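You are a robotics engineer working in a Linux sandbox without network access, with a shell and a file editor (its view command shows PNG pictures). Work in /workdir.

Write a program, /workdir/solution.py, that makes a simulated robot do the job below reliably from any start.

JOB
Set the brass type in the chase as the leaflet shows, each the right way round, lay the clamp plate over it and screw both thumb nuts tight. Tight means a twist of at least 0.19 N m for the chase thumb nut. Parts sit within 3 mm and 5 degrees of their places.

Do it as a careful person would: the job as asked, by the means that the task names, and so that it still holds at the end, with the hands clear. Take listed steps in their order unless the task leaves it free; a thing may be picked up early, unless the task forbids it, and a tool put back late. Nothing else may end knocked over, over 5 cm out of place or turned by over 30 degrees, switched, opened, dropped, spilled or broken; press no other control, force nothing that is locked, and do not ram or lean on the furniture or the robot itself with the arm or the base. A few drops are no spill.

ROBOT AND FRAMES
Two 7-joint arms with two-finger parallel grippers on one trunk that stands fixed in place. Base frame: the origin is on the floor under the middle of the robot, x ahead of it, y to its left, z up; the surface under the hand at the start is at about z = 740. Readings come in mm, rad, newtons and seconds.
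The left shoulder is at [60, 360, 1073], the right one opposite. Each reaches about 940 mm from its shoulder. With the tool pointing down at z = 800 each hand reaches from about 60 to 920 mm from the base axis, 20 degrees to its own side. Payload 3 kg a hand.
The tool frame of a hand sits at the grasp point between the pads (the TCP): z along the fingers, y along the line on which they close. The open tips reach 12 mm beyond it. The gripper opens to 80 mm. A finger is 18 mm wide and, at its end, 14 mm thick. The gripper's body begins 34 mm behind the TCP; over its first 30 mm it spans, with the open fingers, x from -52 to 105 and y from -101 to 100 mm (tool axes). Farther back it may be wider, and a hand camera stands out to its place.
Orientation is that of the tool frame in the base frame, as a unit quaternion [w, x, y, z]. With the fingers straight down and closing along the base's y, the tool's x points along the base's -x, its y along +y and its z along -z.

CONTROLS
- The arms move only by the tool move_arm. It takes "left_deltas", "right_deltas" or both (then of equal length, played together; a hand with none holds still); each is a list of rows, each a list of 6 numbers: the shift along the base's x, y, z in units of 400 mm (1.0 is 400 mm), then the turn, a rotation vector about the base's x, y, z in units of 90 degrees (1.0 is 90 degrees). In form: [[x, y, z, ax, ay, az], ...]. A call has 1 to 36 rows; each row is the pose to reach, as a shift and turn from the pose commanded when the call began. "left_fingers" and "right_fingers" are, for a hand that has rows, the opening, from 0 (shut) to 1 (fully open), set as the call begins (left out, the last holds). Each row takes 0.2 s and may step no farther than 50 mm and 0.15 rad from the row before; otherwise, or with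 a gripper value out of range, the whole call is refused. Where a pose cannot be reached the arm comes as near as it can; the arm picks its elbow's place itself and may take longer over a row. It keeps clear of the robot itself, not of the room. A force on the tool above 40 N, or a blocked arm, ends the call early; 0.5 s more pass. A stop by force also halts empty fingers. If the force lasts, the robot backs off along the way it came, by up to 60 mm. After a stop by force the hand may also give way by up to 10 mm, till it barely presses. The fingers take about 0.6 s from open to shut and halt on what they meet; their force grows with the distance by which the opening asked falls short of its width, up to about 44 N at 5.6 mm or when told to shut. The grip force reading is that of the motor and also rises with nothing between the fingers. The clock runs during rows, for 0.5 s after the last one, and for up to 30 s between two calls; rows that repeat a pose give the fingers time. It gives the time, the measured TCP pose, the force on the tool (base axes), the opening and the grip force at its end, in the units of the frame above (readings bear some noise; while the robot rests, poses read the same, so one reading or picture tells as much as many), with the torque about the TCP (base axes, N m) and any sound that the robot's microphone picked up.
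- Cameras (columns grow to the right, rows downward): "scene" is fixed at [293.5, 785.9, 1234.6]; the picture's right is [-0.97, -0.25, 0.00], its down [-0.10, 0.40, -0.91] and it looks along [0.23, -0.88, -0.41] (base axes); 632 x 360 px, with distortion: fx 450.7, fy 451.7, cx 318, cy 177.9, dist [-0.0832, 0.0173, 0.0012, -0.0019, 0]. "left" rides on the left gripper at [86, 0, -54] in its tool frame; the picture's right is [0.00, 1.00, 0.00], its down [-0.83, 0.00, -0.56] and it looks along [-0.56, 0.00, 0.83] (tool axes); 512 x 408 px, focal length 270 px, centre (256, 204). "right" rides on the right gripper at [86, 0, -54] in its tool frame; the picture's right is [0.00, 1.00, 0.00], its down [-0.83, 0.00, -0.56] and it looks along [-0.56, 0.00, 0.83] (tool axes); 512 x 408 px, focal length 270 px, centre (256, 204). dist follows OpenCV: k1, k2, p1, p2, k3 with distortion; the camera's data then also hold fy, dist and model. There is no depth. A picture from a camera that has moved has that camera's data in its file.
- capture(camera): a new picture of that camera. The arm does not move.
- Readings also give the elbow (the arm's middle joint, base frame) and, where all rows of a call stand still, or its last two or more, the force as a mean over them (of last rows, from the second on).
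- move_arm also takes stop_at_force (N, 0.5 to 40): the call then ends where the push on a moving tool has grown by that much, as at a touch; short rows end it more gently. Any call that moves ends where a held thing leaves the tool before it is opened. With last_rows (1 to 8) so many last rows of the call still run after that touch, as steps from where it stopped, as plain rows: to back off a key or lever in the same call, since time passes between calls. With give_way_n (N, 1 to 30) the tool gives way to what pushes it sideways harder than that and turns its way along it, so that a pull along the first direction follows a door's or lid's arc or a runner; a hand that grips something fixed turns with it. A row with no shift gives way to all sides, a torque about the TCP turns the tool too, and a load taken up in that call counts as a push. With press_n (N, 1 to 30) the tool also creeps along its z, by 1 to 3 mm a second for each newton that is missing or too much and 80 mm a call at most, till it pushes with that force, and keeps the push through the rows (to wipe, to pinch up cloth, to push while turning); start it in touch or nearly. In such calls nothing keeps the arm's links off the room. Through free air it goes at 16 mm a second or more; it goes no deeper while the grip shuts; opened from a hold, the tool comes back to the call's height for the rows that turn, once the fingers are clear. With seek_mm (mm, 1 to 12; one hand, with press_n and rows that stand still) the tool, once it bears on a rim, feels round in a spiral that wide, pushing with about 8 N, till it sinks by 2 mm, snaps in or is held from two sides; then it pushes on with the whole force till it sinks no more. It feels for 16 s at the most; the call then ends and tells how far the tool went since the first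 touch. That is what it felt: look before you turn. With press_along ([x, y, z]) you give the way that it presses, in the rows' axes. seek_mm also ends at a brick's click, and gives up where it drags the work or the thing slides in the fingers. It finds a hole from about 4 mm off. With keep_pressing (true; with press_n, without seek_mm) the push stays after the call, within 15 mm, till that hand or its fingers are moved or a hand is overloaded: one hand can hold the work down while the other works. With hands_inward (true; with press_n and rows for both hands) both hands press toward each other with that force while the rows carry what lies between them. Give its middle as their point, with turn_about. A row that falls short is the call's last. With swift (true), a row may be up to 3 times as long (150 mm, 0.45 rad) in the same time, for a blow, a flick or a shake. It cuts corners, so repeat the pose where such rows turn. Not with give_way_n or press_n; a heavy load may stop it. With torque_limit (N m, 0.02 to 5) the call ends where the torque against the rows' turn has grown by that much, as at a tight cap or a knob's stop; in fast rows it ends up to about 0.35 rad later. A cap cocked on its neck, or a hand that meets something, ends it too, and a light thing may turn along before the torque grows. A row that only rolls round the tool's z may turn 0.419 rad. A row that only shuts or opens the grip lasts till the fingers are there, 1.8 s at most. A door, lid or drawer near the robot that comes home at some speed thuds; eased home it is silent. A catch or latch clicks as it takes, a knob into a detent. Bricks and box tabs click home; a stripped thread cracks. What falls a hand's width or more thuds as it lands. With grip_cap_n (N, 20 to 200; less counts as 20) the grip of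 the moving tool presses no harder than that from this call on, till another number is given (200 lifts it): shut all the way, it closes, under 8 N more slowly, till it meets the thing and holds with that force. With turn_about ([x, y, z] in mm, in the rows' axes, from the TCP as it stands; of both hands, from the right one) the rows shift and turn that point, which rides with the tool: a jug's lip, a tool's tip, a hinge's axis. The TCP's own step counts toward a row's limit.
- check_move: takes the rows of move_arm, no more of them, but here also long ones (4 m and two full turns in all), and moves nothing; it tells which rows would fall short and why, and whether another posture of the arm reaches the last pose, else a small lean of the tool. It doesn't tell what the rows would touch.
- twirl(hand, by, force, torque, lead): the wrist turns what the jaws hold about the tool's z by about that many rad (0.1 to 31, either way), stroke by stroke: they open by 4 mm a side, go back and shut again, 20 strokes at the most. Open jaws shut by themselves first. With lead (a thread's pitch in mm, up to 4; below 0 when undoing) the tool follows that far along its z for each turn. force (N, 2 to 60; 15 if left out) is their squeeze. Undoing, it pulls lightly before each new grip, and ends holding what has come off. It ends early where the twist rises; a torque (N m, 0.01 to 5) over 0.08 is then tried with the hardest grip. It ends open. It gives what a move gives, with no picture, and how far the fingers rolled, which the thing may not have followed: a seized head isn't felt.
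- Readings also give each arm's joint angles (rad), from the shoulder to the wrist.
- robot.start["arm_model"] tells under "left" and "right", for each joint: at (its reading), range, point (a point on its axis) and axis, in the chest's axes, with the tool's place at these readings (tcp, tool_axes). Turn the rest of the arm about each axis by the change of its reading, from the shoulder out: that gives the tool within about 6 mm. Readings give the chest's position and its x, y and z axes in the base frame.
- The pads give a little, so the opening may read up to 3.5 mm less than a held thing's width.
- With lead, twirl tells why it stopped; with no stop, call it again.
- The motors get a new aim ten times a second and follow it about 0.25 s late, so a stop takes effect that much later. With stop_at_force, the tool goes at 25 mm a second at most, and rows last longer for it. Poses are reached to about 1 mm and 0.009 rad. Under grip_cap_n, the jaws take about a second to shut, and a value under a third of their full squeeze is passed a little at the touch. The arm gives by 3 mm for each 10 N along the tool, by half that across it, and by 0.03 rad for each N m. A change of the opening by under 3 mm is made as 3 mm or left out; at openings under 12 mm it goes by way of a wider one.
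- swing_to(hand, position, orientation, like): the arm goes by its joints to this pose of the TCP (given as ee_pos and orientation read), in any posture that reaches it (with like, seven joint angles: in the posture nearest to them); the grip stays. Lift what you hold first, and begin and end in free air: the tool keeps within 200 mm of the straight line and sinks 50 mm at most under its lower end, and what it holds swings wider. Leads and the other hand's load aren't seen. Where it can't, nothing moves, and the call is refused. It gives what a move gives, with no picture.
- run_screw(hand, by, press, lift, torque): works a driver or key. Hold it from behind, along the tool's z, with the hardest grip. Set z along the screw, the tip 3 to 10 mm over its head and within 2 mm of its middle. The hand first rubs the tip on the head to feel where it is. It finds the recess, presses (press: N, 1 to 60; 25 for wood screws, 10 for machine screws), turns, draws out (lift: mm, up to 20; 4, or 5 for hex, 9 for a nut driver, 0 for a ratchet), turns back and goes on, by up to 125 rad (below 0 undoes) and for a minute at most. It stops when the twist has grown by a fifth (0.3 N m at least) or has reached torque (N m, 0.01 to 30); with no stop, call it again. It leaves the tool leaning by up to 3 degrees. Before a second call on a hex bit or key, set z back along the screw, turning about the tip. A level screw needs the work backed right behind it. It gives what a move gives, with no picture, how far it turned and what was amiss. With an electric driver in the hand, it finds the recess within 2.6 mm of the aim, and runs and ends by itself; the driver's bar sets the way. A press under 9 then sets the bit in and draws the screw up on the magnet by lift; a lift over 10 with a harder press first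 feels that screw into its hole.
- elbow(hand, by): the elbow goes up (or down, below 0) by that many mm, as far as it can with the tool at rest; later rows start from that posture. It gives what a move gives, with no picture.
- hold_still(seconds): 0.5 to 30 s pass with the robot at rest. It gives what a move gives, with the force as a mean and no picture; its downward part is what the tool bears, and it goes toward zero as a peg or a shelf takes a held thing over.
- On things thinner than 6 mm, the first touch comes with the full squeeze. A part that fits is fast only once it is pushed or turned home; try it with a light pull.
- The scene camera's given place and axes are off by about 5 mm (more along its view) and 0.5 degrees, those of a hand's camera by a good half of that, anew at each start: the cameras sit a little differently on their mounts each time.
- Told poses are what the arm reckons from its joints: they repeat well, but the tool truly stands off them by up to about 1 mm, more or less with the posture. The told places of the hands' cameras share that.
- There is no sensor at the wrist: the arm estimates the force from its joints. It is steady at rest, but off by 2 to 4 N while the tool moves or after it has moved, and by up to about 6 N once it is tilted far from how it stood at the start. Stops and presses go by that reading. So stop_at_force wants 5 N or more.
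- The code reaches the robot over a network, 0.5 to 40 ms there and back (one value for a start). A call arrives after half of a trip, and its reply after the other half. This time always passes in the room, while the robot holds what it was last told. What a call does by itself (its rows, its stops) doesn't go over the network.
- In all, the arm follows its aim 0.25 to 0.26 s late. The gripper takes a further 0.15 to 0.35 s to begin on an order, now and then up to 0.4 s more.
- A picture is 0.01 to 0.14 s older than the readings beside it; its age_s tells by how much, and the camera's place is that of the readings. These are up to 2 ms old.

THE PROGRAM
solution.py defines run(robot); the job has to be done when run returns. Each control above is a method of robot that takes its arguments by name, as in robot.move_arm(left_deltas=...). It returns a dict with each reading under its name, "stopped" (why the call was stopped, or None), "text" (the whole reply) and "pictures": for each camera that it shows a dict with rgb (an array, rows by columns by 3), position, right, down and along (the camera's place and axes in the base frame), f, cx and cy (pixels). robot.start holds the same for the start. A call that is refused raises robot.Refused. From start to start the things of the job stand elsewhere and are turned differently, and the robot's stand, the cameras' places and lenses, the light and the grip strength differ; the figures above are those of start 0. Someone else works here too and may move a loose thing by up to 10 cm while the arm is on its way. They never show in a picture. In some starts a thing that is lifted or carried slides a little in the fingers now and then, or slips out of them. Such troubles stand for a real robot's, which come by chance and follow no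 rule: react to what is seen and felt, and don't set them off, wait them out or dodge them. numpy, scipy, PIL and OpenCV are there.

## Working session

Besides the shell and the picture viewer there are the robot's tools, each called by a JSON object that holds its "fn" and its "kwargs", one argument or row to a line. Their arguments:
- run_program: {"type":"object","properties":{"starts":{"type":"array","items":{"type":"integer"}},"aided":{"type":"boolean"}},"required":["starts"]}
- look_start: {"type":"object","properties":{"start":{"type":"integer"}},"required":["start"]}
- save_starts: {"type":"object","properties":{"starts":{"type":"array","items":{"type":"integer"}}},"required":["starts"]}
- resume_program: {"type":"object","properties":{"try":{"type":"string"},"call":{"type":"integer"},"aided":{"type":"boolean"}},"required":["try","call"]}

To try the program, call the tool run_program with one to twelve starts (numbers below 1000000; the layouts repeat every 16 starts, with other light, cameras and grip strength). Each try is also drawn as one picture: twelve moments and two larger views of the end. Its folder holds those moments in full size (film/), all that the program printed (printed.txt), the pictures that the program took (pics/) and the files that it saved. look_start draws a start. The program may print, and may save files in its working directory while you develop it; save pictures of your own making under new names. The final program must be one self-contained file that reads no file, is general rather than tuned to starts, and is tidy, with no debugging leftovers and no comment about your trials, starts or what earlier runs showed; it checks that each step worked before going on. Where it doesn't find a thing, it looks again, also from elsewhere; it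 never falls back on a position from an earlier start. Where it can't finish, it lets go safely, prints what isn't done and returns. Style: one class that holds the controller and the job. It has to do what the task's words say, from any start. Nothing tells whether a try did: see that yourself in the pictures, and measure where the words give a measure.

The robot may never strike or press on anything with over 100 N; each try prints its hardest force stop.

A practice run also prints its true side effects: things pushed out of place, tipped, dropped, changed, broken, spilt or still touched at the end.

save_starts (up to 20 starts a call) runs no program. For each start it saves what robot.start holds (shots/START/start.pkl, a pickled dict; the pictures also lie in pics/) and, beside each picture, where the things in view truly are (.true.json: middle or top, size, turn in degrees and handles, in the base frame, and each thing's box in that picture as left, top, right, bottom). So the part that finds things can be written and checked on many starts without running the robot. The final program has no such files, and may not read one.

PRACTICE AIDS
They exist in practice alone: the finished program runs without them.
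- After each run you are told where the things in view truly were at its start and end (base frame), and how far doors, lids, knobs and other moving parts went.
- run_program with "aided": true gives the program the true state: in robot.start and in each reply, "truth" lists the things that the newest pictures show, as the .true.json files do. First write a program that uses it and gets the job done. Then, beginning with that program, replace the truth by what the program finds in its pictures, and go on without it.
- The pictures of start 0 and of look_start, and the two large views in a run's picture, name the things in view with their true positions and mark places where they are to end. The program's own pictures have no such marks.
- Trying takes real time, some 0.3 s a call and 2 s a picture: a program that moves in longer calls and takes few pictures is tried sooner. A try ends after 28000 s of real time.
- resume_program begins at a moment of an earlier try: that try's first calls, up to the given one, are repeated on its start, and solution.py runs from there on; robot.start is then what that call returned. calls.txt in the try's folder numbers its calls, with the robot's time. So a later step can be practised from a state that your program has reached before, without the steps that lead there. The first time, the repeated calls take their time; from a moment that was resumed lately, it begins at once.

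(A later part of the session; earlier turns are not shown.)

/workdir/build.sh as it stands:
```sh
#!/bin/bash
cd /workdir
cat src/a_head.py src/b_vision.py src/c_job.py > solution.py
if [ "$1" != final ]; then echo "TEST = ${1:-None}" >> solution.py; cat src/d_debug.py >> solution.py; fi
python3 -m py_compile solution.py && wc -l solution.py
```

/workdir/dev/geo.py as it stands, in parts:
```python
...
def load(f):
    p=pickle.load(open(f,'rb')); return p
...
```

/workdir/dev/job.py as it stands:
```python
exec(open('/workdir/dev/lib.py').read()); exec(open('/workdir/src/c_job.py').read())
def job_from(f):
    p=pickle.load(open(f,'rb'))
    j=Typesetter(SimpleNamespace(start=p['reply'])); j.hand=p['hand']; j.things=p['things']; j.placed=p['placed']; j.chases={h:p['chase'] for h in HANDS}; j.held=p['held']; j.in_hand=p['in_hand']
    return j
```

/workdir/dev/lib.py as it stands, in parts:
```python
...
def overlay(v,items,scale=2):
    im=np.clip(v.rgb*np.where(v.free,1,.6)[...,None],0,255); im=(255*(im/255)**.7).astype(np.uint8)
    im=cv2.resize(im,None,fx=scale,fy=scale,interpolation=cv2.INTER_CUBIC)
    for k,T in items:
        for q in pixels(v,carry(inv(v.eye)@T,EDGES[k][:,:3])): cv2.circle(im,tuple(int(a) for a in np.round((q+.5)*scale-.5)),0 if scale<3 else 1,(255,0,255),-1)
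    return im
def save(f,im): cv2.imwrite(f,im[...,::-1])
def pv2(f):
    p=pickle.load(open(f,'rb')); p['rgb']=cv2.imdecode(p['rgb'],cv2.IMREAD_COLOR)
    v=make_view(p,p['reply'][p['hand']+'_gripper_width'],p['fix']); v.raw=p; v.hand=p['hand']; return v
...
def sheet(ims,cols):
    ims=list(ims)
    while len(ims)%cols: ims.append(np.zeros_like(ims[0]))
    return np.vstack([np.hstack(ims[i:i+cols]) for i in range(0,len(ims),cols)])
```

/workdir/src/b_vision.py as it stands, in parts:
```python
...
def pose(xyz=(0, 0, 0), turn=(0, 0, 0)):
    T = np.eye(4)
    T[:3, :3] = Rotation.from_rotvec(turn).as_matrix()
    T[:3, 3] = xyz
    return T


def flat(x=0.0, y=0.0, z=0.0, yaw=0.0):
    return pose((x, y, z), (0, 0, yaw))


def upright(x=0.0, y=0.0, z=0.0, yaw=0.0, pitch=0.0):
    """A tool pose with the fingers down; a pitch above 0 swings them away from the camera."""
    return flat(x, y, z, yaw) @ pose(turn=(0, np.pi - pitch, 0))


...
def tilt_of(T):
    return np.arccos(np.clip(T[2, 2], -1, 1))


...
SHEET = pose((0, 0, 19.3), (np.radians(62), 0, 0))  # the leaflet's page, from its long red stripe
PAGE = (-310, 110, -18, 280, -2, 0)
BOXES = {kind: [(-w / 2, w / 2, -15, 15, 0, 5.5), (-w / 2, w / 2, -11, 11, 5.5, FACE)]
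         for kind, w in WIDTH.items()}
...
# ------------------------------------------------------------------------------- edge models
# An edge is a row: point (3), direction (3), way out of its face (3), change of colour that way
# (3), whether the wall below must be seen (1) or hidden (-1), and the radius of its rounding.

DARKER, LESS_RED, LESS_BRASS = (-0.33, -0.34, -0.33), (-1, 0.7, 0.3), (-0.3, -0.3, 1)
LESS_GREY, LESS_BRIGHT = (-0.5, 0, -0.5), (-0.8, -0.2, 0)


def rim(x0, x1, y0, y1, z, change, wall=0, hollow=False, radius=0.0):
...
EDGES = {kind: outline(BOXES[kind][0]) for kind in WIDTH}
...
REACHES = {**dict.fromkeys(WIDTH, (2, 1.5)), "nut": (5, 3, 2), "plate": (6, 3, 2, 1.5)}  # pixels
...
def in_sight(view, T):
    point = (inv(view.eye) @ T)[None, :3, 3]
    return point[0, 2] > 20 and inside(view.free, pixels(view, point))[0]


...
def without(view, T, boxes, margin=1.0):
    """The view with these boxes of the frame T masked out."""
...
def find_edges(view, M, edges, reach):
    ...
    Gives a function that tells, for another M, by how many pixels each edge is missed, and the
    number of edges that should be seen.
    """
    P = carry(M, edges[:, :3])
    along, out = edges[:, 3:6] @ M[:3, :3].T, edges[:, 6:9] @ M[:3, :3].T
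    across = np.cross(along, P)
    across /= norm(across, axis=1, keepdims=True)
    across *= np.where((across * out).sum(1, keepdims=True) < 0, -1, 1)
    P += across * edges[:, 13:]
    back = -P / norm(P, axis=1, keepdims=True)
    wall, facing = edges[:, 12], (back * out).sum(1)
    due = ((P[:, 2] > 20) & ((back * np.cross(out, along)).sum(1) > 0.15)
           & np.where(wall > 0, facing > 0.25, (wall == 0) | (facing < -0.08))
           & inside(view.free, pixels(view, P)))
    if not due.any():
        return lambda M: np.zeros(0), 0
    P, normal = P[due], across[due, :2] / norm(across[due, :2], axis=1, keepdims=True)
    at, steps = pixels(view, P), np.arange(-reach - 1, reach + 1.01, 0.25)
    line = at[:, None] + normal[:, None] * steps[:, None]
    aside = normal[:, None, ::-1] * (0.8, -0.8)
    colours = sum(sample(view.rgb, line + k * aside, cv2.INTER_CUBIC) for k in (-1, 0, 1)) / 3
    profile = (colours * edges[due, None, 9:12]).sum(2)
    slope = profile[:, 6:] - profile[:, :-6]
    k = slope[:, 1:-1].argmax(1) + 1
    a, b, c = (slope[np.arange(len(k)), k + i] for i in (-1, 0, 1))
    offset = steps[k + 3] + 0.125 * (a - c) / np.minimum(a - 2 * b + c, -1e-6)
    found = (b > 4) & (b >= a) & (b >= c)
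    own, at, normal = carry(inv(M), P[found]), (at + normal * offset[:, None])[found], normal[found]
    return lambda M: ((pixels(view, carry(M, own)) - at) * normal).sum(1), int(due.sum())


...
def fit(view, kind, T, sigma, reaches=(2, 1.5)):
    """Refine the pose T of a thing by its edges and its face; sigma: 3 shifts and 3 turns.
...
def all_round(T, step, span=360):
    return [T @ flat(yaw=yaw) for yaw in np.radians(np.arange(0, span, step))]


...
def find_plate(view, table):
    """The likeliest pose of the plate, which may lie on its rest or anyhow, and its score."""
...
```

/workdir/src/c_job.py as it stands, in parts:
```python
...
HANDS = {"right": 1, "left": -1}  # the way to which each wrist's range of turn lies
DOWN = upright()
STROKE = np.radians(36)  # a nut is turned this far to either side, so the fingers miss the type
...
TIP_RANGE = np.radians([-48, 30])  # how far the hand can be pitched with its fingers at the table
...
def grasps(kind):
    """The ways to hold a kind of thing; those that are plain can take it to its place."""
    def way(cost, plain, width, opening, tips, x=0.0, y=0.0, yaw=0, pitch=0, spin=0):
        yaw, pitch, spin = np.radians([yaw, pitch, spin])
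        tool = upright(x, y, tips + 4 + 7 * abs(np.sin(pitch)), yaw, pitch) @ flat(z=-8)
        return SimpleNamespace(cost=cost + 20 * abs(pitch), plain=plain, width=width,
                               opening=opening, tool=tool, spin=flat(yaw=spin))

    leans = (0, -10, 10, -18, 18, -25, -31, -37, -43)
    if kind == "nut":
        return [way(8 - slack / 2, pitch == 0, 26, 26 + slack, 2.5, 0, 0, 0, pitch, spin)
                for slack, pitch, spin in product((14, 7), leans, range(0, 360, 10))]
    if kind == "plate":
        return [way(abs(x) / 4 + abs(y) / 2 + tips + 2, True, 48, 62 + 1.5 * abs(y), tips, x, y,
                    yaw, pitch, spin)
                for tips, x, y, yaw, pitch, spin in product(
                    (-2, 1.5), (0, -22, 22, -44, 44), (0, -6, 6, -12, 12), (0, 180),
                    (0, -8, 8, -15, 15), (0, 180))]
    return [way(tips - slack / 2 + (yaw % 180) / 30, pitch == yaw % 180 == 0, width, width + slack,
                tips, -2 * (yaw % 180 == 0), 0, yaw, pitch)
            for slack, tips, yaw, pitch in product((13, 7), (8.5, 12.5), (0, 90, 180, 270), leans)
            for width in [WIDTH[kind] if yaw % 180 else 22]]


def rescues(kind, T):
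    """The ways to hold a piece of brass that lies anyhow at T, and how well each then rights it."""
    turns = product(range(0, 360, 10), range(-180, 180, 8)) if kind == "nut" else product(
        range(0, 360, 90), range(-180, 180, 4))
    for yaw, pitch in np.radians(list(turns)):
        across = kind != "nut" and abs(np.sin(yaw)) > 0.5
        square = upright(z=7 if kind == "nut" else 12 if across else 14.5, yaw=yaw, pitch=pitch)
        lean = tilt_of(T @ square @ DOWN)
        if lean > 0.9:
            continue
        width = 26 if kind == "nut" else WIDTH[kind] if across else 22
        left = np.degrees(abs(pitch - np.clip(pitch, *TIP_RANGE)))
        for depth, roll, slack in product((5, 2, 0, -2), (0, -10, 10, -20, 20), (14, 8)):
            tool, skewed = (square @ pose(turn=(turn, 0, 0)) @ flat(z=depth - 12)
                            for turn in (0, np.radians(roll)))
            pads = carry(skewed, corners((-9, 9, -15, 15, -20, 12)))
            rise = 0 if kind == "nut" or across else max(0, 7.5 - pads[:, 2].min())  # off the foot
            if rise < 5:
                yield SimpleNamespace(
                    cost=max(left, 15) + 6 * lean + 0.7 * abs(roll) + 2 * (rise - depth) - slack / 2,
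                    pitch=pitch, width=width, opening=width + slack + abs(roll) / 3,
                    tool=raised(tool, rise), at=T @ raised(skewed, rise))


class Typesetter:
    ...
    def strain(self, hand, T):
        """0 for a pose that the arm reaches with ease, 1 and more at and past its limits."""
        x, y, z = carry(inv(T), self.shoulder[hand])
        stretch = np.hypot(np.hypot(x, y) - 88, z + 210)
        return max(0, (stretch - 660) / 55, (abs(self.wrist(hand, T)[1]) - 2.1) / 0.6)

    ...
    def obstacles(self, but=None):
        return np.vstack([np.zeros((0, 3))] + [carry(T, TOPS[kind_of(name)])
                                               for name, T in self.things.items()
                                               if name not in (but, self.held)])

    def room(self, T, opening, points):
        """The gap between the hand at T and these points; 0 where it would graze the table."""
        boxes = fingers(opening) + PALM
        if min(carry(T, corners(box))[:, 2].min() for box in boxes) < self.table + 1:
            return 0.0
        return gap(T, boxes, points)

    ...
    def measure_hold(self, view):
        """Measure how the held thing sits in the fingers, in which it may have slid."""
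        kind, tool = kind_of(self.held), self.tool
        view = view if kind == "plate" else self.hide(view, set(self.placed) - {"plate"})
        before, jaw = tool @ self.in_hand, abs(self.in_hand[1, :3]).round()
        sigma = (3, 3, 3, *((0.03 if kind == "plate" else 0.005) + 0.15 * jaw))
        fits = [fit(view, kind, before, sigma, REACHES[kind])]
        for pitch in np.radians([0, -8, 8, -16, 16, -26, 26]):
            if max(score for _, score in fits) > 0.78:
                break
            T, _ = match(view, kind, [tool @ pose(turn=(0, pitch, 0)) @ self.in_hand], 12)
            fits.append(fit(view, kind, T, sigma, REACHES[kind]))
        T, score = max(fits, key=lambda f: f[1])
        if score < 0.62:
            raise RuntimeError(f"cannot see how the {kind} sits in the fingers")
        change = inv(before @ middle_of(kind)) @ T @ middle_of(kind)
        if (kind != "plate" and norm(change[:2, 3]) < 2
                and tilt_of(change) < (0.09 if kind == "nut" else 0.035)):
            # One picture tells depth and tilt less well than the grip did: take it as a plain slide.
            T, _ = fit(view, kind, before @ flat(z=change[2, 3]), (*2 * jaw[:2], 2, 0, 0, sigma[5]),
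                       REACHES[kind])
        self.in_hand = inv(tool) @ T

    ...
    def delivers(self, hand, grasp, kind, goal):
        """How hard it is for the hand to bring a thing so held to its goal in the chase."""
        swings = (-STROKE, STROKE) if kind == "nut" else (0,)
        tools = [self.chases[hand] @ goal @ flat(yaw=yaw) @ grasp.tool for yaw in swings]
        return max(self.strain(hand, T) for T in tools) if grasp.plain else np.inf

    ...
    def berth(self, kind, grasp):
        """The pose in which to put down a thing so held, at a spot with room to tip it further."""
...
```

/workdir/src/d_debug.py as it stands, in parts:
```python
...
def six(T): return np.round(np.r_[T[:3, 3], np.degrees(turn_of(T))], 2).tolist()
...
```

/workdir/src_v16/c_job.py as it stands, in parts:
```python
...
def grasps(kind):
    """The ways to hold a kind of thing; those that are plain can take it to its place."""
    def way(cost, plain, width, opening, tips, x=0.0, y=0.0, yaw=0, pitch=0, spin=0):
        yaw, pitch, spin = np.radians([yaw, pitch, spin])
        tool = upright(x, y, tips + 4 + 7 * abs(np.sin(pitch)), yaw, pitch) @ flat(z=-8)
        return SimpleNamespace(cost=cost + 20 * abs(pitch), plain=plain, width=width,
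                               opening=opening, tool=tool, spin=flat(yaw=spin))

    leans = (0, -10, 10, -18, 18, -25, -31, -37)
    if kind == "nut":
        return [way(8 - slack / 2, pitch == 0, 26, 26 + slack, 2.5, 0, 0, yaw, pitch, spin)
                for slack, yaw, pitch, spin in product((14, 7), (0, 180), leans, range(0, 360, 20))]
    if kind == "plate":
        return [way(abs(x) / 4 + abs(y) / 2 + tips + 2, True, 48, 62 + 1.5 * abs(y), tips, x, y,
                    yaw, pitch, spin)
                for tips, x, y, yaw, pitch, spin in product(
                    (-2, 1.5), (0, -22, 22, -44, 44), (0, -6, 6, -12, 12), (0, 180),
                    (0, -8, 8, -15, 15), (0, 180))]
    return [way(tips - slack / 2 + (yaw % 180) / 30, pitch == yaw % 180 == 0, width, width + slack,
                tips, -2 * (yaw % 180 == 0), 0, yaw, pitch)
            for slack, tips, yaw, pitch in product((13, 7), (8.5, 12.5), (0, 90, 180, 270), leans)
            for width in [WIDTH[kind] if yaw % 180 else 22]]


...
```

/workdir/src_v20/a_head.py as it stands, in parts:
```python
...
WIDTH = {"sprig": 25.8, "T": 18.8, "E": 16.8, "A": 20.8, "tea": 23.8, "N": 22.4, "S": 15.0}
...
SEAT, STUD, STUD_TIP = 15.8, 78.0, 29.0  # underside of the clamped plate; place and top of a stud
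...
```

```bash
cd /workdir && grep -v find_plate runs/021_start14/log.txt | cut -c1-220 | sed -n '/lay_plate/,$p' | head -50; cat > dev/t30.py <<'EOF'
exec(open('/workdir/dev/job.py').read())
ims=[]
for n in (56,57,58,59):
    v=pv2(f'/workdir/runs/021_start14/v{n:03d}.pkl'); p=v.raw
    T=p['tool']@p['in_hand'] if p['held'] else p['things']['plate']
    ims.append(overlay(v,[('plate',T)],1))
    print(n,p['held'])
save('/workdir/dev/o.png',sheet(ims,2))
EOF
python3 dev/t30.py
```

```text
[282 c205 left] lay_plate
[282 c206 left] pick plate {cost=8.24 plain=True width=48 opening=71.00 tool=[-2.07, -6.0, 11.54, 0.0, 165.0, 0.0] spin=[0.0, 0.0, 0.0, 0.0, 0.0, 180.0]}
      fit view57 plate 1.00 d [0.45, -0.98, -0.04, 0.41, -0.05, 0.08] at [810.47, 40.98, 759.2, 0.28, -0.36, -90.17]
      fit view58 plate 0.82 d [0.17, -0.14, -0.15, -0.39, -0.08, 0.04] at [810.33, 40.81, 759.05, -0.09, -0.12, -90.13]
[288 c211 left] take plate [804.34, 42.92, 770.58, 119.33, 119.07, -15.83] 48
      -> w 47.70
      fit view59 plate 0.53 d [-0.48, -0.06, -0.12, -0.5, 0.13, -0.31] at [804.14, 40.82, 773.68, -0.37, 0.38, -90.44]
      fit view59 plate 0.45 d [-0.37, -0.02, 0.05, 0.13, -0.15, -0.31] at [804.18, 43.71, 773.85, -0.1, -0.34, -90.44]
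      fit view59 plate 0.20 d [3.61, -0.22, 1.22, -0.27, 0.3, -2.94] at [803.99, 47.23, 774.29, -6.25, -6.14, -92.96]
      fit view59 plate 0.35 d [2.31, -0.46, 0.45, 2.43, -1.48, 1.83] at [803.76, 51.52, 775.35, 7.03, 2.96, -88.31]
      fit view59 plate 0.08 d [0.47, 0.37, 0.28, 1.75, 1.09, 1.07] at [804.58, 48.39, 772.0, -10.56, -12.98, -88.33]
      fit view59 plate 0.07 d [0.02, -0.01, -0.02, -0.08, -0.22, 0.01] at [804.21, 55.17, 776.84, 12.29, 12.28, -89.41]
      fit view59 plate 0.06 d [0.46, 0.44, 1.5, 0.21, 3.55, 0.26] at [804.65, 46.53, 772.33, -17.65, -17.77, -88.67]
      fit view59 plate 0.00 d [0.0, -0.0, 0.0, 0.0, -0.0, 0.0] at [816.23, 34.87, 768.69, 20.38, 20.19, -88.33]
   !! measure_hold RuntimeError('cannot see how the plate sits in the fingers') w 47.70
   !! pick RuntimeError('cannot see how the plate sits in the fingers') w 47.70
   !! lay_plate RuntimeError('cannot see how the plate sits in the fingers') w 47.70
[294 c216 left] let_go
   c217 move_arm stopped in row 6 (left hand): the force on the tool changed by as much as was asked; the commanded pose now lies on the row's line, as far along as the tool got (stopped in row 6 (left hand): the force o
[296 c217 left] release
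[298 c219 left] forget plate
[298 c219 left] find_chase
[298 c219 left] look_at [690.43, 0.19, 740.96] 240
      fit view60 chase 0.78 d [-0.11, -0.34, -0.32, 0.0, 0.0, 0.03] at [690.09, 0.3, 740.64, -0.0, 0.0, -90.14]
[304 c223 left] search plate
[304 c223 left] look_at [804.91, 39.43, 753.64] 240
[306 c226 left] review
[316 c230 left] inspect sprig view62 [40.4, 0.0, 10.0, 0.0, 0.0, 0.0]
      fit view62 chase 1.00 d [0.07, 0.32, 0.18, 0.0, 0.0, -0.01] at [690.41, 0.23, 740.82, -0.0, 0.0, -90.15]
      fit view62 sprig 0.9657751 d [0.29, 0.15, -0.0, 0.0, -0.0, 0.02] at [690.45, -41.21, 750.82, -0.0, 0.0, -90.13]
      -> True [41.44, 0.15, 10.0, 0.0, -0.0, 0.02]
[316 c230 left] inspect T view62 [17.95, 0.0, 10.0, 0.0, 0.0, 0.0]
      fit view62 chase 1.00 d [0.0, -0.0, 0.0, 0.0, -0.0, 0.0] at [690.41, 0.23, 740.82, -0.0, 0.0, -90.15]
      fit view62 T 0.9796274 d [0.14, 0.16, -0.0, 0.0, -0.0, -0.43] at [690.51, -18.61, 750.82, -0.0, -0.0, -90.57]
      -> True [18.84, 0.16, 10.0, 0.0, -0.0, -0.43]
[316 c230 left] inspect E view62 [0.0, 0.0, 10.0, 0.0, 0.0, 0.0]
      fit view62 chase 1.00 d [0.0, 0.0, -0.0, 0.0, -0.0, 0.0] at [690.41, 0.23, 740.82, -0.0, 0.0, -90.15]
      fit view62 E 0.966037 d [0.1, 0.19, -0.0, -0.0, -0.0, -0.4] at [690.59, -0.62, 750.82, -0.0, 0.0, -90.55]
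      -> True [0.85, 0.19, 10.0, -0.0, -0.0, -0.4]
[316 c230 left] inspect A view62 [-18.95, 0.0, 10.0, 0.0, 0.0, 0.0]
      fit view62 chase 1.00 d [-0.0, -0.0, 0.0, -0.0, -0.0, -0.0] at [690.41, 0.23, 740.82, -0.0, 0.0, -90.15]
      fit view62 A 0.9738082 d [-0.02, -0.11, -0.0, -0.0, -0.0, -0.87] at [691.09, 18.45, 750.82, -0.0, 0.0, -91.02]
      -> True [-18.22, 0.64, 10.0, -0.0, -0.0, -0.87]
[316 c230 left] inspect tea view62 [-41.4, 0.0, 10.0, 0.0, 0.0, 0.0]
      fit view62 chase 1.00 d [0.0, 0.0, -0.0, 0.0, 0.0, 0.0] at [690.41, 0.23, 740.82, -0.0, 0.0, -90.15]
      fit view62 tea 0.96324337 d [-0.2, -0.19, 0.0, -0.0, -0.0, -0.16] at [691.07, 41.08, 750.82, -0.0, 0.0, -90.31]
      -> True [-40.85, 0.56, 10.0, -0.0, -0.0, -0.16]
[316 c230 left] lay_plate
[316 c231 left] pick plate {cost=5.24 plain=True width=48 opening=62.00 tool=[-2.07, 0.0, 11.54, 0.0, 165.0, 0.0] spin=[0.0, 0.0, 0.0, 0.0, 0.0, 180.0]}
      fit view63 plate 0.99 d [-0.87, 0.61, -0.27, 0.12, -0.06, 0.02] at [804.92, 40.57, 758.94, 0.05, -0.14, -90.47]
56 None
57 None
58 None
59 plate
```

View /workdir/dev/o.png

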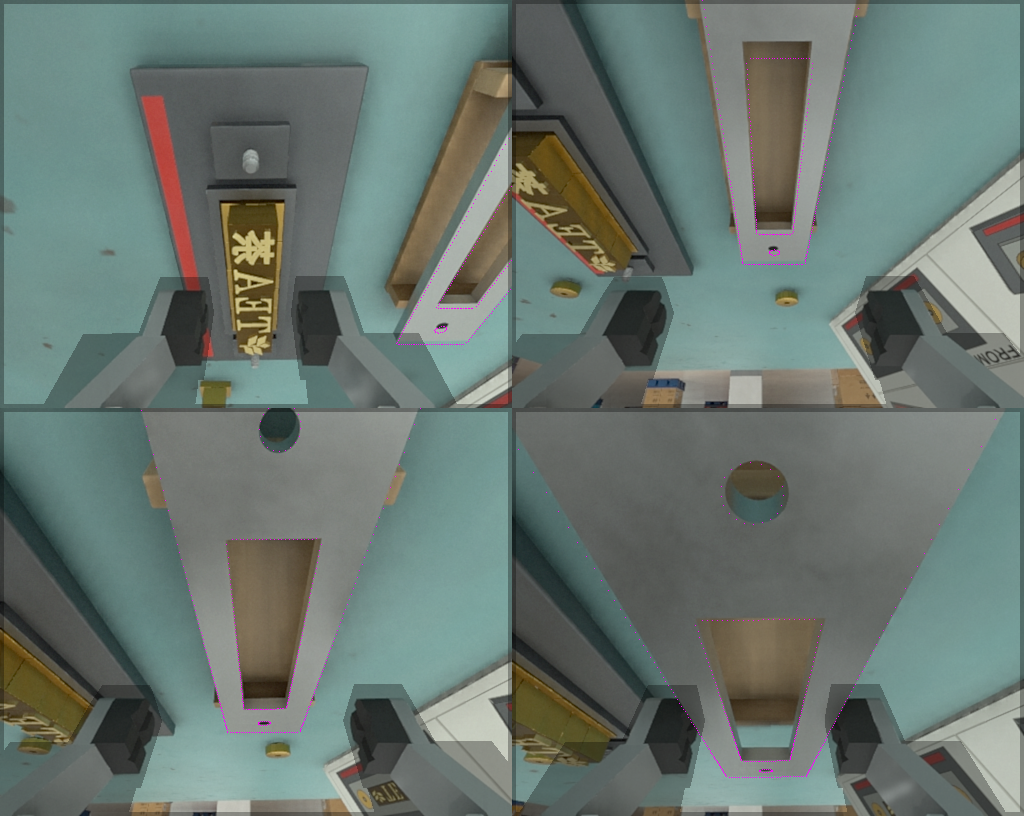

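```bash
cd /workdir && cp -r src src_v21 && cat > dev/ed.py <<'EOF'
def sub(f,a,b,n=1):
    f='/workdir/src/'+f; s=open(f).read(); assert s.count(a)==n,(a,s.count(a)); open(f,'w').write(s.replace(a,b))
EOF
cat > dev/e31.py <<'EOF'
exec(open('/workdir/dev/ed.py').read())
V='b_vision.py'
sub(V,'''# An edge is a row: point (3), direction (3), way out of its face (3), change of colour that way
# (3), whether the wall below must be seen (1) or hidden (-1), and the radius of its rounding.

DARKER, LESS_RED, LESS_BRASS = (-0.33, -0.34, -0.33), (-1, 0.7, 0.3), (-0.3, -0.3, 1)
LESS_GREY, LESS_BRIGHT = (-0.5, 0, -0.5), (-0.8, -0.2, 0)
''','''# An edge is a row: point (3), direction (3), way out of its face (3), change of colour that way
# (3), how much any other change counts, whether the wall below must be seen (1) or hidden (-1),
# and the radius of its rounding.

DARKER, LESS_RED, LESS_BRASS = (-0.33, -0.34, -0.33, 0), (-1, 0.7, 0.3, 0), (-0.3, -0.3, 1, 0)
LESS_GREY, LESS_BRIGHT = (-0.5, 0, -0.5, 0.4), (-0.8, -0.2, 0, 0)
''')
sub(V,'P += across * edges[:, 13:]','P += across * edges[:, 14:]')
sub(V,'wall, facing = edges[:, 12], ','wall, facing = edges[:, 13], ')
sub(V,'''    profile = (colours * edges[due, None, 9:12]).sum(2)
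    slope = profile[:, 6:] - profile[:, :-6]
''','''    change = colours[:, 6:] - colours[:, :-6]
    slope = np.maximum((change * edges[due, None, 9:12]).sum(2), norm(change, axis=2) * edges[due, 12:13])
''')
EOF
python3 dev/e31.py
cat > dev/t31.py <<'EOF'
exec(open('/workdir/dev/job.py').read())
import glob,re
# all held-plate views: score old vs new
E0=EDGES['plate'].copy()
res=[]
for f in sorted(glob.glob('/workdir/runs/02[01]_start*/v*.pkl')+glob.glob('/workdir/runs/01[679]_start*/v*.pkl')):
    p=pickle.load(open(f,'rb'))
    if p['held']!='plate': continue
    v=pv2(f); T=p['tool']@p['in_hand']; out=[]
    for w in (0,0.3,0.4,0.55):
        EDGES['plate']=E0.copy(); EDGES['plate'][:,12]=w
        jaw=abs(p['in_hand'][1,:3]).round()
        M,s=fit(v,'plate',T,(3,3,3,*(0.03+0.15*jaw)),REACHES['plate']); out.append((M,s))
    d=six(inv(out[0][0])@out[2][0])
    print(f[14:],np.round([o[1] for o in out],2),d)
EOF
python3 dev/t31.py | awk 'NR<70'
```

```text
016_start1/v058.pkl [0.96 0.97 0.99 1.  ] [-0.    0.    0.01  0.01  0.    0.  ]
016_start1/v059.pkl [0.96 0.97 0.98 0.98] [-0.05  0.   -0.    0.02 -0.01 -0.  ]
016_start1/v060.pkl [0.96 0.98 0.98 0.98] [-0.03  0.   -0.    0.03 -0.01 -0.  ]
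017_start0/v058.pkl [0.95 0.97 0.99 1.  ] [-0.    0.   -0.    0.01  0.   -0.  ]
017_start0/v059.pkl [0.98 0.99 0.99 0.99] [ 0.04  0.   -0.01  0.03  0.01  0.  ]
017_start0/v060.pkl [0.98 0.98 0.98 0.99] [ 0.03  0.   -0.    0.01  0.01  0.  ]
017_start5/v049.pkl [0.96 0.96 0.97 0.97] [-0. -0.  0. -0. -0. -0.]
017_start5/v050.pkl [0.96 0.99 0.99 0.99] [-0.09  0.    0.   -0.03 -0.02  0.  ]
017_start5/v051.pkl [0.97 0.98 0.98 0.97] [-0.11  0.    0.01 -0.06 -0.02 -0.  ]
021_start14/v059.pkl [0.53 0.91 0.94 0.96] [ 0.06  0.01 -0.11  0.4  -0.06 -0.03]
021_start14/v065.pkl [0.53 0.94 0.97 0.97] [ 0.08  0.02 -0.1   0.63 -0.11 -0.03]
021_start14/v071.pkl [0.52 0.93 0.95 0.97] [ 0.06  0.01 -0.06  0.37 -0.08 -0.02]
021_start14/v077.pkl [0.51 0.93 0.97 0.99] [ 0.04  0.01 -0.09  0.31 -0.05 -0.02]
021_start14/v083.pkl [0.53 0.94 0.98 0.99] [ 0.06  0.01 -0.1   0.47 -0.07 -0.03]
021_start14/v089.pkl [0.53 0.94 0.97 0.98] [ 0.09  0.01 -0.13  0.56 -0.09 -0.03]
021_start14/v095.pkl [0.53 0.95 0.98 0.99] [ 0.03  0.01 -0.11  0.3  -0.03 -0.02]
021_start14/v101.pkl [0.52 0.93 0.95 0.97] [ 0.08  0.01 -0.14  0.64 -0.09 -0.03]
021_start14/v107.pkl [0.51 0.95 0.98 0.99] [ 0.04  0.01 -0.09  0.46 -0.08 -0.02]
021_start14/v113.pkl [0.53 0.95 0.98 0.99] [ 0.05  0.01 -0.12  0.4  -0.04 -0.02]
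021_start14/v119.pkl [0.52 0.95 0.98 0.99] [ 0.05  0.01 -0.07  0.4  -0.09 -0.02]
021_start14/v125.pkl [0.54 0.95 0.96 0.96] [ 0.06  0.01 -0.12  0.53 -0.06 -0.02]
021_start14/v131.pkl [0.53 0.96 0.99 0.99] [ 0.07  0.01 -0.1   0.35 -0.07 -0.02]
021_start14/v137.pkl [0.52 0.96 0.98 0.99] [ 0.02  0.   -0.1   0.23 -0.02 -0.01]
021_start14/v143.pkl [0.52 0.93 0.97 0.98] [ 0.05  0.01 -0.1   0.46 -0.08 -0.03]
021_start14/v149.pkl [0.52 0.93 0.97 0.99] [ 0.05  0.01 -0.06  0.3  -0.07 -0.02]
021_start14/v155.pkl [0.53 0.93 0.95 0.96] [ 0.06  0.   -0.09  0.41 -0.08 -0.02]
021_start14/v161.pkl [0.51 0.92 0.96 0.97] [ 0.04  0.01 -0.1   0.48 -0.09 -0.03]
021_start14/v167.pkl [0.51 0.94 0.98 0.98] [ 0.04  0.   -0.09  0.27 -0.05 -0.01]
021_start14/v173.pkl [0.53 0.94 0.97 0.98] [ 0.02 -0.01 -0.07  0.17 -0.02 -0.02]
021_start14/v179.pkl [0.51 0.94 0.96 0.98] [ 0.02  0.   -0.1   0.32 -0.02 -0.03]
021_start14/v185.pkl [0.53 0.96 0.98 0.98] [ 0.06  0.01 -0.09  0.39 -0.09 -0.02]
021_start14/v191.pkl [0.51 0.94 0.98 0.99] [ 0.02  0.01 -0.08  0.31 -0.06 -0.02]
021_start14/v197.pkl [0.52 0.94 0.97 0.99] [ 0.05  0.   -0.07  0.34 -0.07 -0.02]
021_start14/v203.pkl [0.52 0.96 0.98 0.99] [ 0.06  0.01 -0.13  0.55 -0.06 -0.02]
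021_start2/v059.pkl [0.98 0.98 0.98 0.98] [ 0.  0. -0. -0. -0.  0.]
021_start2/v060.pkl [0.96 0.98 0.98 0.97] [-0.03 -0.    0.   -0.03 -0.01  0.  ]
021_start2/v061.pkl [0.96 0.98 0.98 0.98] [-0.04  0.   -0.01  0.04 -0.01  0.  ]
021_start5/v073.pkl [0.96 0.96 0.97 0.97] [-0.   -0.    0.   -0.01  0.    0.  ]
021_start5/v074.pkl [0.96 0.99 0.98 0.95] [-0.02  0.   -0.    0.   -0.01  0.  ]
021_start5/v075.pkl [0.97 0.98 0.98 0.96] [-0.03  0.   -0.    0.01 -0.01 -0.  ]
021_start6/v071.pkl [0.86 0.88 0.92 0.93] [ 0.02  0.01 -0.02  0.1  -0.01  0.  ]
021_start6/v072.pkl [0.95 0.97 0.97 0.99] [-0.03  0.   -0.01  0.08 -0.02 -0.  ]
021_start6/v073.pkl [0.96 0.97 0.97 0.99] [-0.01  0.01 -0.02  0.09 -0.01  0.  ]
021_start6/v080.pkl [0.78 0.77 0.78 0.77] [ 0.18  0.    0.04  0.16 -0.05  0.01]
021_start6/v081.pkl [0.97 0.97 0.96 0.97] [-0.01  0.01 -0.01  0.07 -0.01  0.  ]
021_start6/v082.pkl [0.98 0.99 0.98 0.99] [ 0.01  0.01 -0.02  0.08 -0.01  0.  ]
021_start7/v051.pkl [0.93 0.94 0.96 0.97] [-0.01 -0.    0.01  0.03  0.    0.  ]
021_start7/v052.pkl [0.98 0.98 0.99 0.98] [-0.05  0.   -0.    0.04 -0.01 -0.  ]
021_start7/v053.pkl [0.97 0.99 0.99 0.99] [-0.04  0.   -0.    0.02 -0.01 -0.  ]
```

```bash
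cd /workdir && cat > dev/t32.py <<'EOF'
exec(open('/workdir/dev/job.py').read())
import glob,re
for run in sys.argv[1:]:
  fs=sorted(glob.glob(f'/workdir/runs/{run}/v*.pkl'))
  ref=pickle.load(open(fs[17],'rb'))
  P=ref['things']['plate']; table=ref['chase'][2,3]
  out=[]
  for f in fs[:16]+fs[16:50:3]:
    v=pv2(f); p=v.raw
    if 'leaflet' in ref['things']: v=without(v,ref['things']['leaflet']@SHEET,[PAGE],8)
    T,s=find_plate(v,table)
    ok=all(in_sight(v,T@flat(x)) for x in (-STUD,STUD))
    err=norm(T[:3,3]-P[:3,3])
    out.append((round(float(s),2),round(float(err),1),bool(ok)))
  print(run,'false:',sorted([o for o in out if o[1]>7],reverse=True)[:3],'true:',[o[:2] for o in out if o[1]<=7 and o[2]])
EOF
(python3 dev/t32.py 021_start14 021_start2 021_start3 > /tmp/a.txt &  python3 dev/t32.py 021_start5 021_start6 021_start7 > /tmp/b.txt; wait); cat /tmp/a.txt /tmp/b.txt
```

```text
021_start14 false: [(1.0, 11.7, False), (1.0, 9.7, True), (1.0, 9.2, True)] true: [(1.0, 2.1), (1.0, 4.2)]
021_start5 false: [(0.45, 133.2, False), (0.4, 234.9, True), (0.32, 576.6, True)] true: [(0.99, 3.8), (1.0, 2.7), (1.0, 5.0), (1.0, 4.8), (1.0, 2.9), (0.82, 3.8), (1.0, 0.9), (1.0, 1.2)]
021_start6 false: [(0.61, 135.7, False), (0.48, 168.1, True), (0.39, 70.5, True)] true: [(1.0, 6.6), (1.0, 1.2), (0.97, 1.6), (1.0, 1.8), (0.98, 4.3), (0.96, 1.6), (0.8, 2.0), (1.0, 0.5)]Traceback (most recent call last):
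  File "/workdir/dev/t32.py", line 6, in <module>
    P=ref['things']['plate']; table=ref['chase'][2,3]
      ~~~~~~~~~~~~~^^^^^^^^^
KeyError: 'plate'
Traceback (most recent call last):
  File "/workdir/dev/t32.py", line 6, in <module>
    P=ref['things']['plate']; table=ref['chase'][2,3]
      ~~~~~~~~~~~~~^^^^^^^^^
KeyError: 'plate'
```

```bash
cd /workdir && grep -v find_plate runs/021_start3/log.txt | cut -c1-260 | tail -42
```

```text
      -> False [18.42, -0.24, 17.57, -0.08, -0.21, -0.2] (1.80 1.00 -0.30)
[251 c175 left] bring [17.95, 0.0, 10.0, 0.0, 0.0, 0.0] 8.00 (step 2.00)
      -> False [17.96, 0.31, 10.16, 0.08, -0.05, -0.2] (0.00 0.20 4.80)
[253 c176 left] release
[256 c179 left] inspect T view47 [17.95, 0.0, 10.0, 0.0, 0.0, 0.0]
      fit view47 chase 0.85 d [0.07, 0.05, 0.16, 0.0, -0.0, 0.04] at [639.24, 100.34, 739.39, -0.0, 0.0, -89.95]
      fit view47 T 0.97306985 d [0.35, 0.23, -0.0, -0.0, -0.0, -0.47] at [639.48, 82.04, 749.39, 0.0, -0.0, -90.42]
      -> True [18.3, 0.23, 10.0, -0.0, -0.0, -0.47]
[256 c179 left] set_type E
[256 c179 left] park
   c181 elbow None () (left hand out of reach, approached as far as the arm can: row 1)
[262 c182 right] pick E {cost=2.00 plain=True width=22 opening=35 tool=[-2.0, -0.0, 20.5, -180.0, 0.0, 0.0] spin=[0.0, 0.0, 0.0, 0.0, 0.0, 0.0]}
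      fit view48 E 0.9624144 d [-0.55, -0.03, -0.24, -0.0, 0.0, -0.05] at [513.41, -54.63, 739.3, -0.0, 0.0, -25.74]
      fit view49 E 0.9453438 d [-0.06, 0.2, 0.12, -0.0, -0.0, -0.13] at [513.45, -54.43, 739.42, -0.0, 0.0, -25.86]
[270 c188 right] take E [511.65, -53.55, 759.92, -175.44, 40.28, 0.0] 22
      -> w 21.40
      fit view50 E 0.885448 d [0.27, -0.23, 0.37, 0.12, 0.66, 0.01] at [513.18, -54.29, 754.89, 0.15, 0.74, -25.85]
      fit view50 E 0.8792915 d [0.0, -0.27, -0.32, -0.0, 0.0, 0.11] at [512.92, -54.21, 754.58, -0.12, 0.12, -25.75]
      in_hand [-1.74, 0.19, 20.48] [1.76, 0.27, 20.48, 179.78, -0.19, -0.08] w 21.40
   c194 move_arm stopped in row 14 (right hand): the held thing left the tool; the commanded pose is now the measured one (stopped in row 14 (right hand): the held thing left the tool; the commanded pose is now the measured one) ()
   !! set_type RuntimeError('the E slipped out of the fingers') w 0.00
[279 c194 right] let_go
[279 c194 right] release
[282 c196 right] forget E
[282 c196 right] find_chase
[282 c196 right] look_at [638.48, 100.66, 739.4] 240
[282 c196 right] park
   c198 elbow None () (right hand out of reach, approached as far as the arm can: row 1)
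      fit view51 chase 0.99 d [0.02, 0.0, 0.35, -0.0, 0.0, 0.0] at [639.55, 100.71, 739.74, -0.0, 0.0, -89.95]
[291 c201 left] search E
[291 c201 left] look_at [638.1, 103.33, 752.74] 240
[293 c204 left] study E [644.0, 104.0, 752.74]
      fit_fallen (53 54 55 56) E 0.96 [641.58, 103.66, 773.74, -112.43, 136.86, 2.03] z axis [0.02, 0.05, -1.0] up in thing [-0.05, -0.01, -1.0] low 750.08 1.41
[313 c219 left] stand_up E [641.58, 103.66, 773.74, -112.43, 136.86, 2.03]
[313 c219 left] forget E
   !! stand_up LookupError('no hand can take the E as it lies') w 31.50
   !! study LookupError('no hand can take the E as it lies') w 31.50
   !! search LookupError('no hand can take the E as it lies') w 31.50
[313 c219 left] let_go
[313 c219 left] park
   c222 elbow None () (left hand out of reach, approached as far as the arm can: row 1)
done 297.74
```

```bash
cd /workdir && cat > dev/e32.py <<'EOF'
exec(open('/workdir/dev/ed.py').read())
J='c_job.py'
sub(J,'''        return [way(8 - slack / 2, pitch == 0, 26, 26 + slack, 2.5, 0, 0, 0, pitch, spin)
                for slack, pitch, spin in product((14, 7), leans, range(0, 360, 10))]
''','''        return [way(8 - slack / 2, pitch == 0, 26, 26 + slack, 2.5, 0, 0, yaw, pitch, spin)
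                for slack, (yaw, pitch), spin
                in product((14, 7), [(180, 0), *product([0], leans)], range(0, 360, 10))]
''')
sub(J,'''    turns = product(range(0, 360, 10), range(-180, 180, 8)) if kind == "nut" else product(
        range(0, 360, 90), range(-180, 180, 4))
    for yaw, pitch in np.radians(list(turns)):
        across = kind != "nut" and abs(np.sin(yaw)) > 0.5
        square = upright(z=7 if kind == "nut" else 12 if across else 14.5, yaw=yaw, pitch=pitch)
        lean = tilt_of(T @ square @ DOWN)
        if lean > 0.9:
            continue
        width = 26 if kind == "nut" else WIDTH[kind] if across else 22
        left = np.degrees(abs(pitch - np.clip(pitch, *TIP_RANGE)))
''','''    height = BOXES[kind][-1][5]
    holds = [(pose((0, 0, height / 2), (np.pi / 2, 0, 0)), height, 150)]  # this only gets it out
    if kind == "nut":
        holds += [(hold, 26, 0) for hold in all_round(flat(z=7), 10, 180)]
    else:
        holds += [(flat(z=14.5), 22, 0), (flat(z=12, yaw=np.pi / 2), WIDTH[kind], 0),
                  (flat(z=2.5), 30, 30)]
    pitches = np.radians(np.arange(-180, 180, 8 if kind == "nut" else 4))
    for (hold, width, cost), yaw, pitch in product(holds, (0, np.pi), pitches):
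        square = hold @ upright(yaw=yaw, pitch=pitch)
        lean = tilt_of(T @ square @ DOWN)
        if lean > 0.9:
            continue
        cost += 6 * lean + max(15, np.degrees(abs(pitch - np.clip(pitch, *TIP_RANGE))))
''')
sub(J,'''            rise = 0 if kind == "nut" or across else max(0, 7.5 - pads[:, 2].min())  # off the foot
''','''            rise = max(0, 7.5 - pads[:, 2].min()) if width == 22 else 0  # to stay off the foot
''')
sub(J,'''                    cost=max(left, 15) + 6 * lean + 0.7 * abs(roll) + 2 * (rise - depth) - slack / 2,
''','''                    cost=cost + 0.7 * abs(roll) + 2 * (rise - depth) - slack / 2,
''')
sub(J,'swings = (-STROKE, STROKE) if','swings = (-STROKE, 0, STROKE) if')
sub(J,'''        if (kind != "plate" and norm(change[:2, 3]) < 2
                and tilt_of(change) < (0.09 if kind == "nut" else 0.035)):
''','''        if kind != "plate" and norm(change[:2, 3]) < 2 and tilt_of(change) < 0.035:
''')
EOF
python3 dev/e32.py; cat > dev/t33.py <<'EOF'
exec(open('/workdir/dev/job.py').read())
j=job_from('/workdir/runs/021_start3/v056.pkl')
T=pose([641.58, 103.66, 773.74],np.radians([-112.43, 136.86, 2.03]))
t=time.time()
points=j.obstacles()
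ch=[(g.cost+8*s,h,g) for g in rescues('E',T) for h in HANDS for s in [j.strain(h,g.at)] if s<1]
print(len(ch),time.time()-t)
n=0
for c,h,g in sorted(ch,key=lambda c:c[0]):
    r=j.room(g.at,g.opening,points)
    if r>1.5:
        j.hand=h
        print(round(c,1),h,g.width,g.opening,np.degrees(g.pitch),six(g.at),r,six(j.berth('E',g))); n+=1
        if n>5: break
print(time.time()-t)
EOF
python3 dev/t33.py; ./build.sh
```

```text
5932 0.4119534492492676
112.5 left 30 44.0 -144.0 [642.3  107.53 777.12 119.85  98.   -34.69] 7.287108180553885 [492.64  77.25 752.4  -52.32  90.62  43.11]
114.9 left 30 44.0 -140.0 [642.7  109.7  779.23 117.23  95.8  -38.41] 4.350330759217513 [492.53 107.06 750.07 -49.21  85.23  45.18]
115.5 left 30 38.0 -144.0 [642.3  107.53 777.12 119.85  98.   -34.69] 6.828548828740077 [492.64  77.25 752.4  -52.32  90.62  43.11]
115.9 left 30 47.333333333333336 -140.0 [641.18 108.1  776.74 110.22  95.58 -28.95] 2.464704764260653 [492.65  77.26 752.51 -52.47  90.88  43.  ]
116.0 left 30 44.0 -148.0 [642.21 107.12 777.37 122.41 100.15 -30.85] 7.447428590759549 [492.63  77.24 752.29 -52.17  90.36  43.21]
116.7 right 30 44.0 -148.0 [640.78  99.86 776.97 -95.3  115.53  29.2 ] 1.83498043736865 [492.63 102.76 752.29 100.49 -58.02  83.23]
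2.6074695587158203
1602 solution.py
```

```bash
cd /workdir && ./build.sh && sed -n '/^def rescues/,/^class/p' src/c_job.py && ls runs | tail -5
```

```text
1602 solution.py
def rescues(kind, T):
    """The ways to hold a piece of brass that lies anyhow at T, and how well each then rights it."""
    height = BOXES[kind][-1][5]
    holds = [(pose((0, 0, height / 2), (np.pi / 2, 0, 0)), height, 150)]  # this only gets it out
    if kind == "nut":
        holds += [(hold, 26, 0) for hold in all_round(flat(z=7), 10, 180)]
    else:
        holds += [(flat(z=14.5), 22, 0), (flat(z=12, yaw=np.pi / 2), WIDTH[kind], 0),
                  (flat(z=2.5), 30, 30)]
    pitches = np.radians(np.arange(-180, 180, 8 if kind == "nut" else 4))
    for (hold, width, cost), yaw, pitch in product(holds, (0, np.pi), pitches):
        square = hold @ upright(yaw=yaw, pitch=pitch)
        lean = tilt_of(T @ square @ DOWN)
        if lean > 0.9:
            continue
        cost += 6 * lean + max(15, np.degrees(abs(pitch - np.clip(pitch, *TIP_RANGE))))
        for depth, roll, slack in product((5, 2, 0, -2), (0, -10, 10, -20, 20), (14, 8)):
            tool, skewed = (square @ pose(turn=(turn, 0, 0)) @ flat(z=depth - 12)
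                            for turn in (0, np.radians(roll)))
            pads = carry(skewed, corners((-9, 9, -15, 15, -20, 12)))
            rise = max(0, 7.5 - pads[:, 2].min()) if width == 22 else 0  # to stay off the foot
            if rise < 5:
                yield SimpleNamespace(
                    cost=cost + 0.7 * abs(roll) + 2 * (rise - depth) - slack / 2,
                    pitch=pitch, width=width, opening=width + slack + abs(roll) / 3,
                    tool=raised(tool, rise), at=T @ raised(skewed, rise))


class Typesetter:
021_start2
021_start3
021_start5
021_start6
021_start7
```

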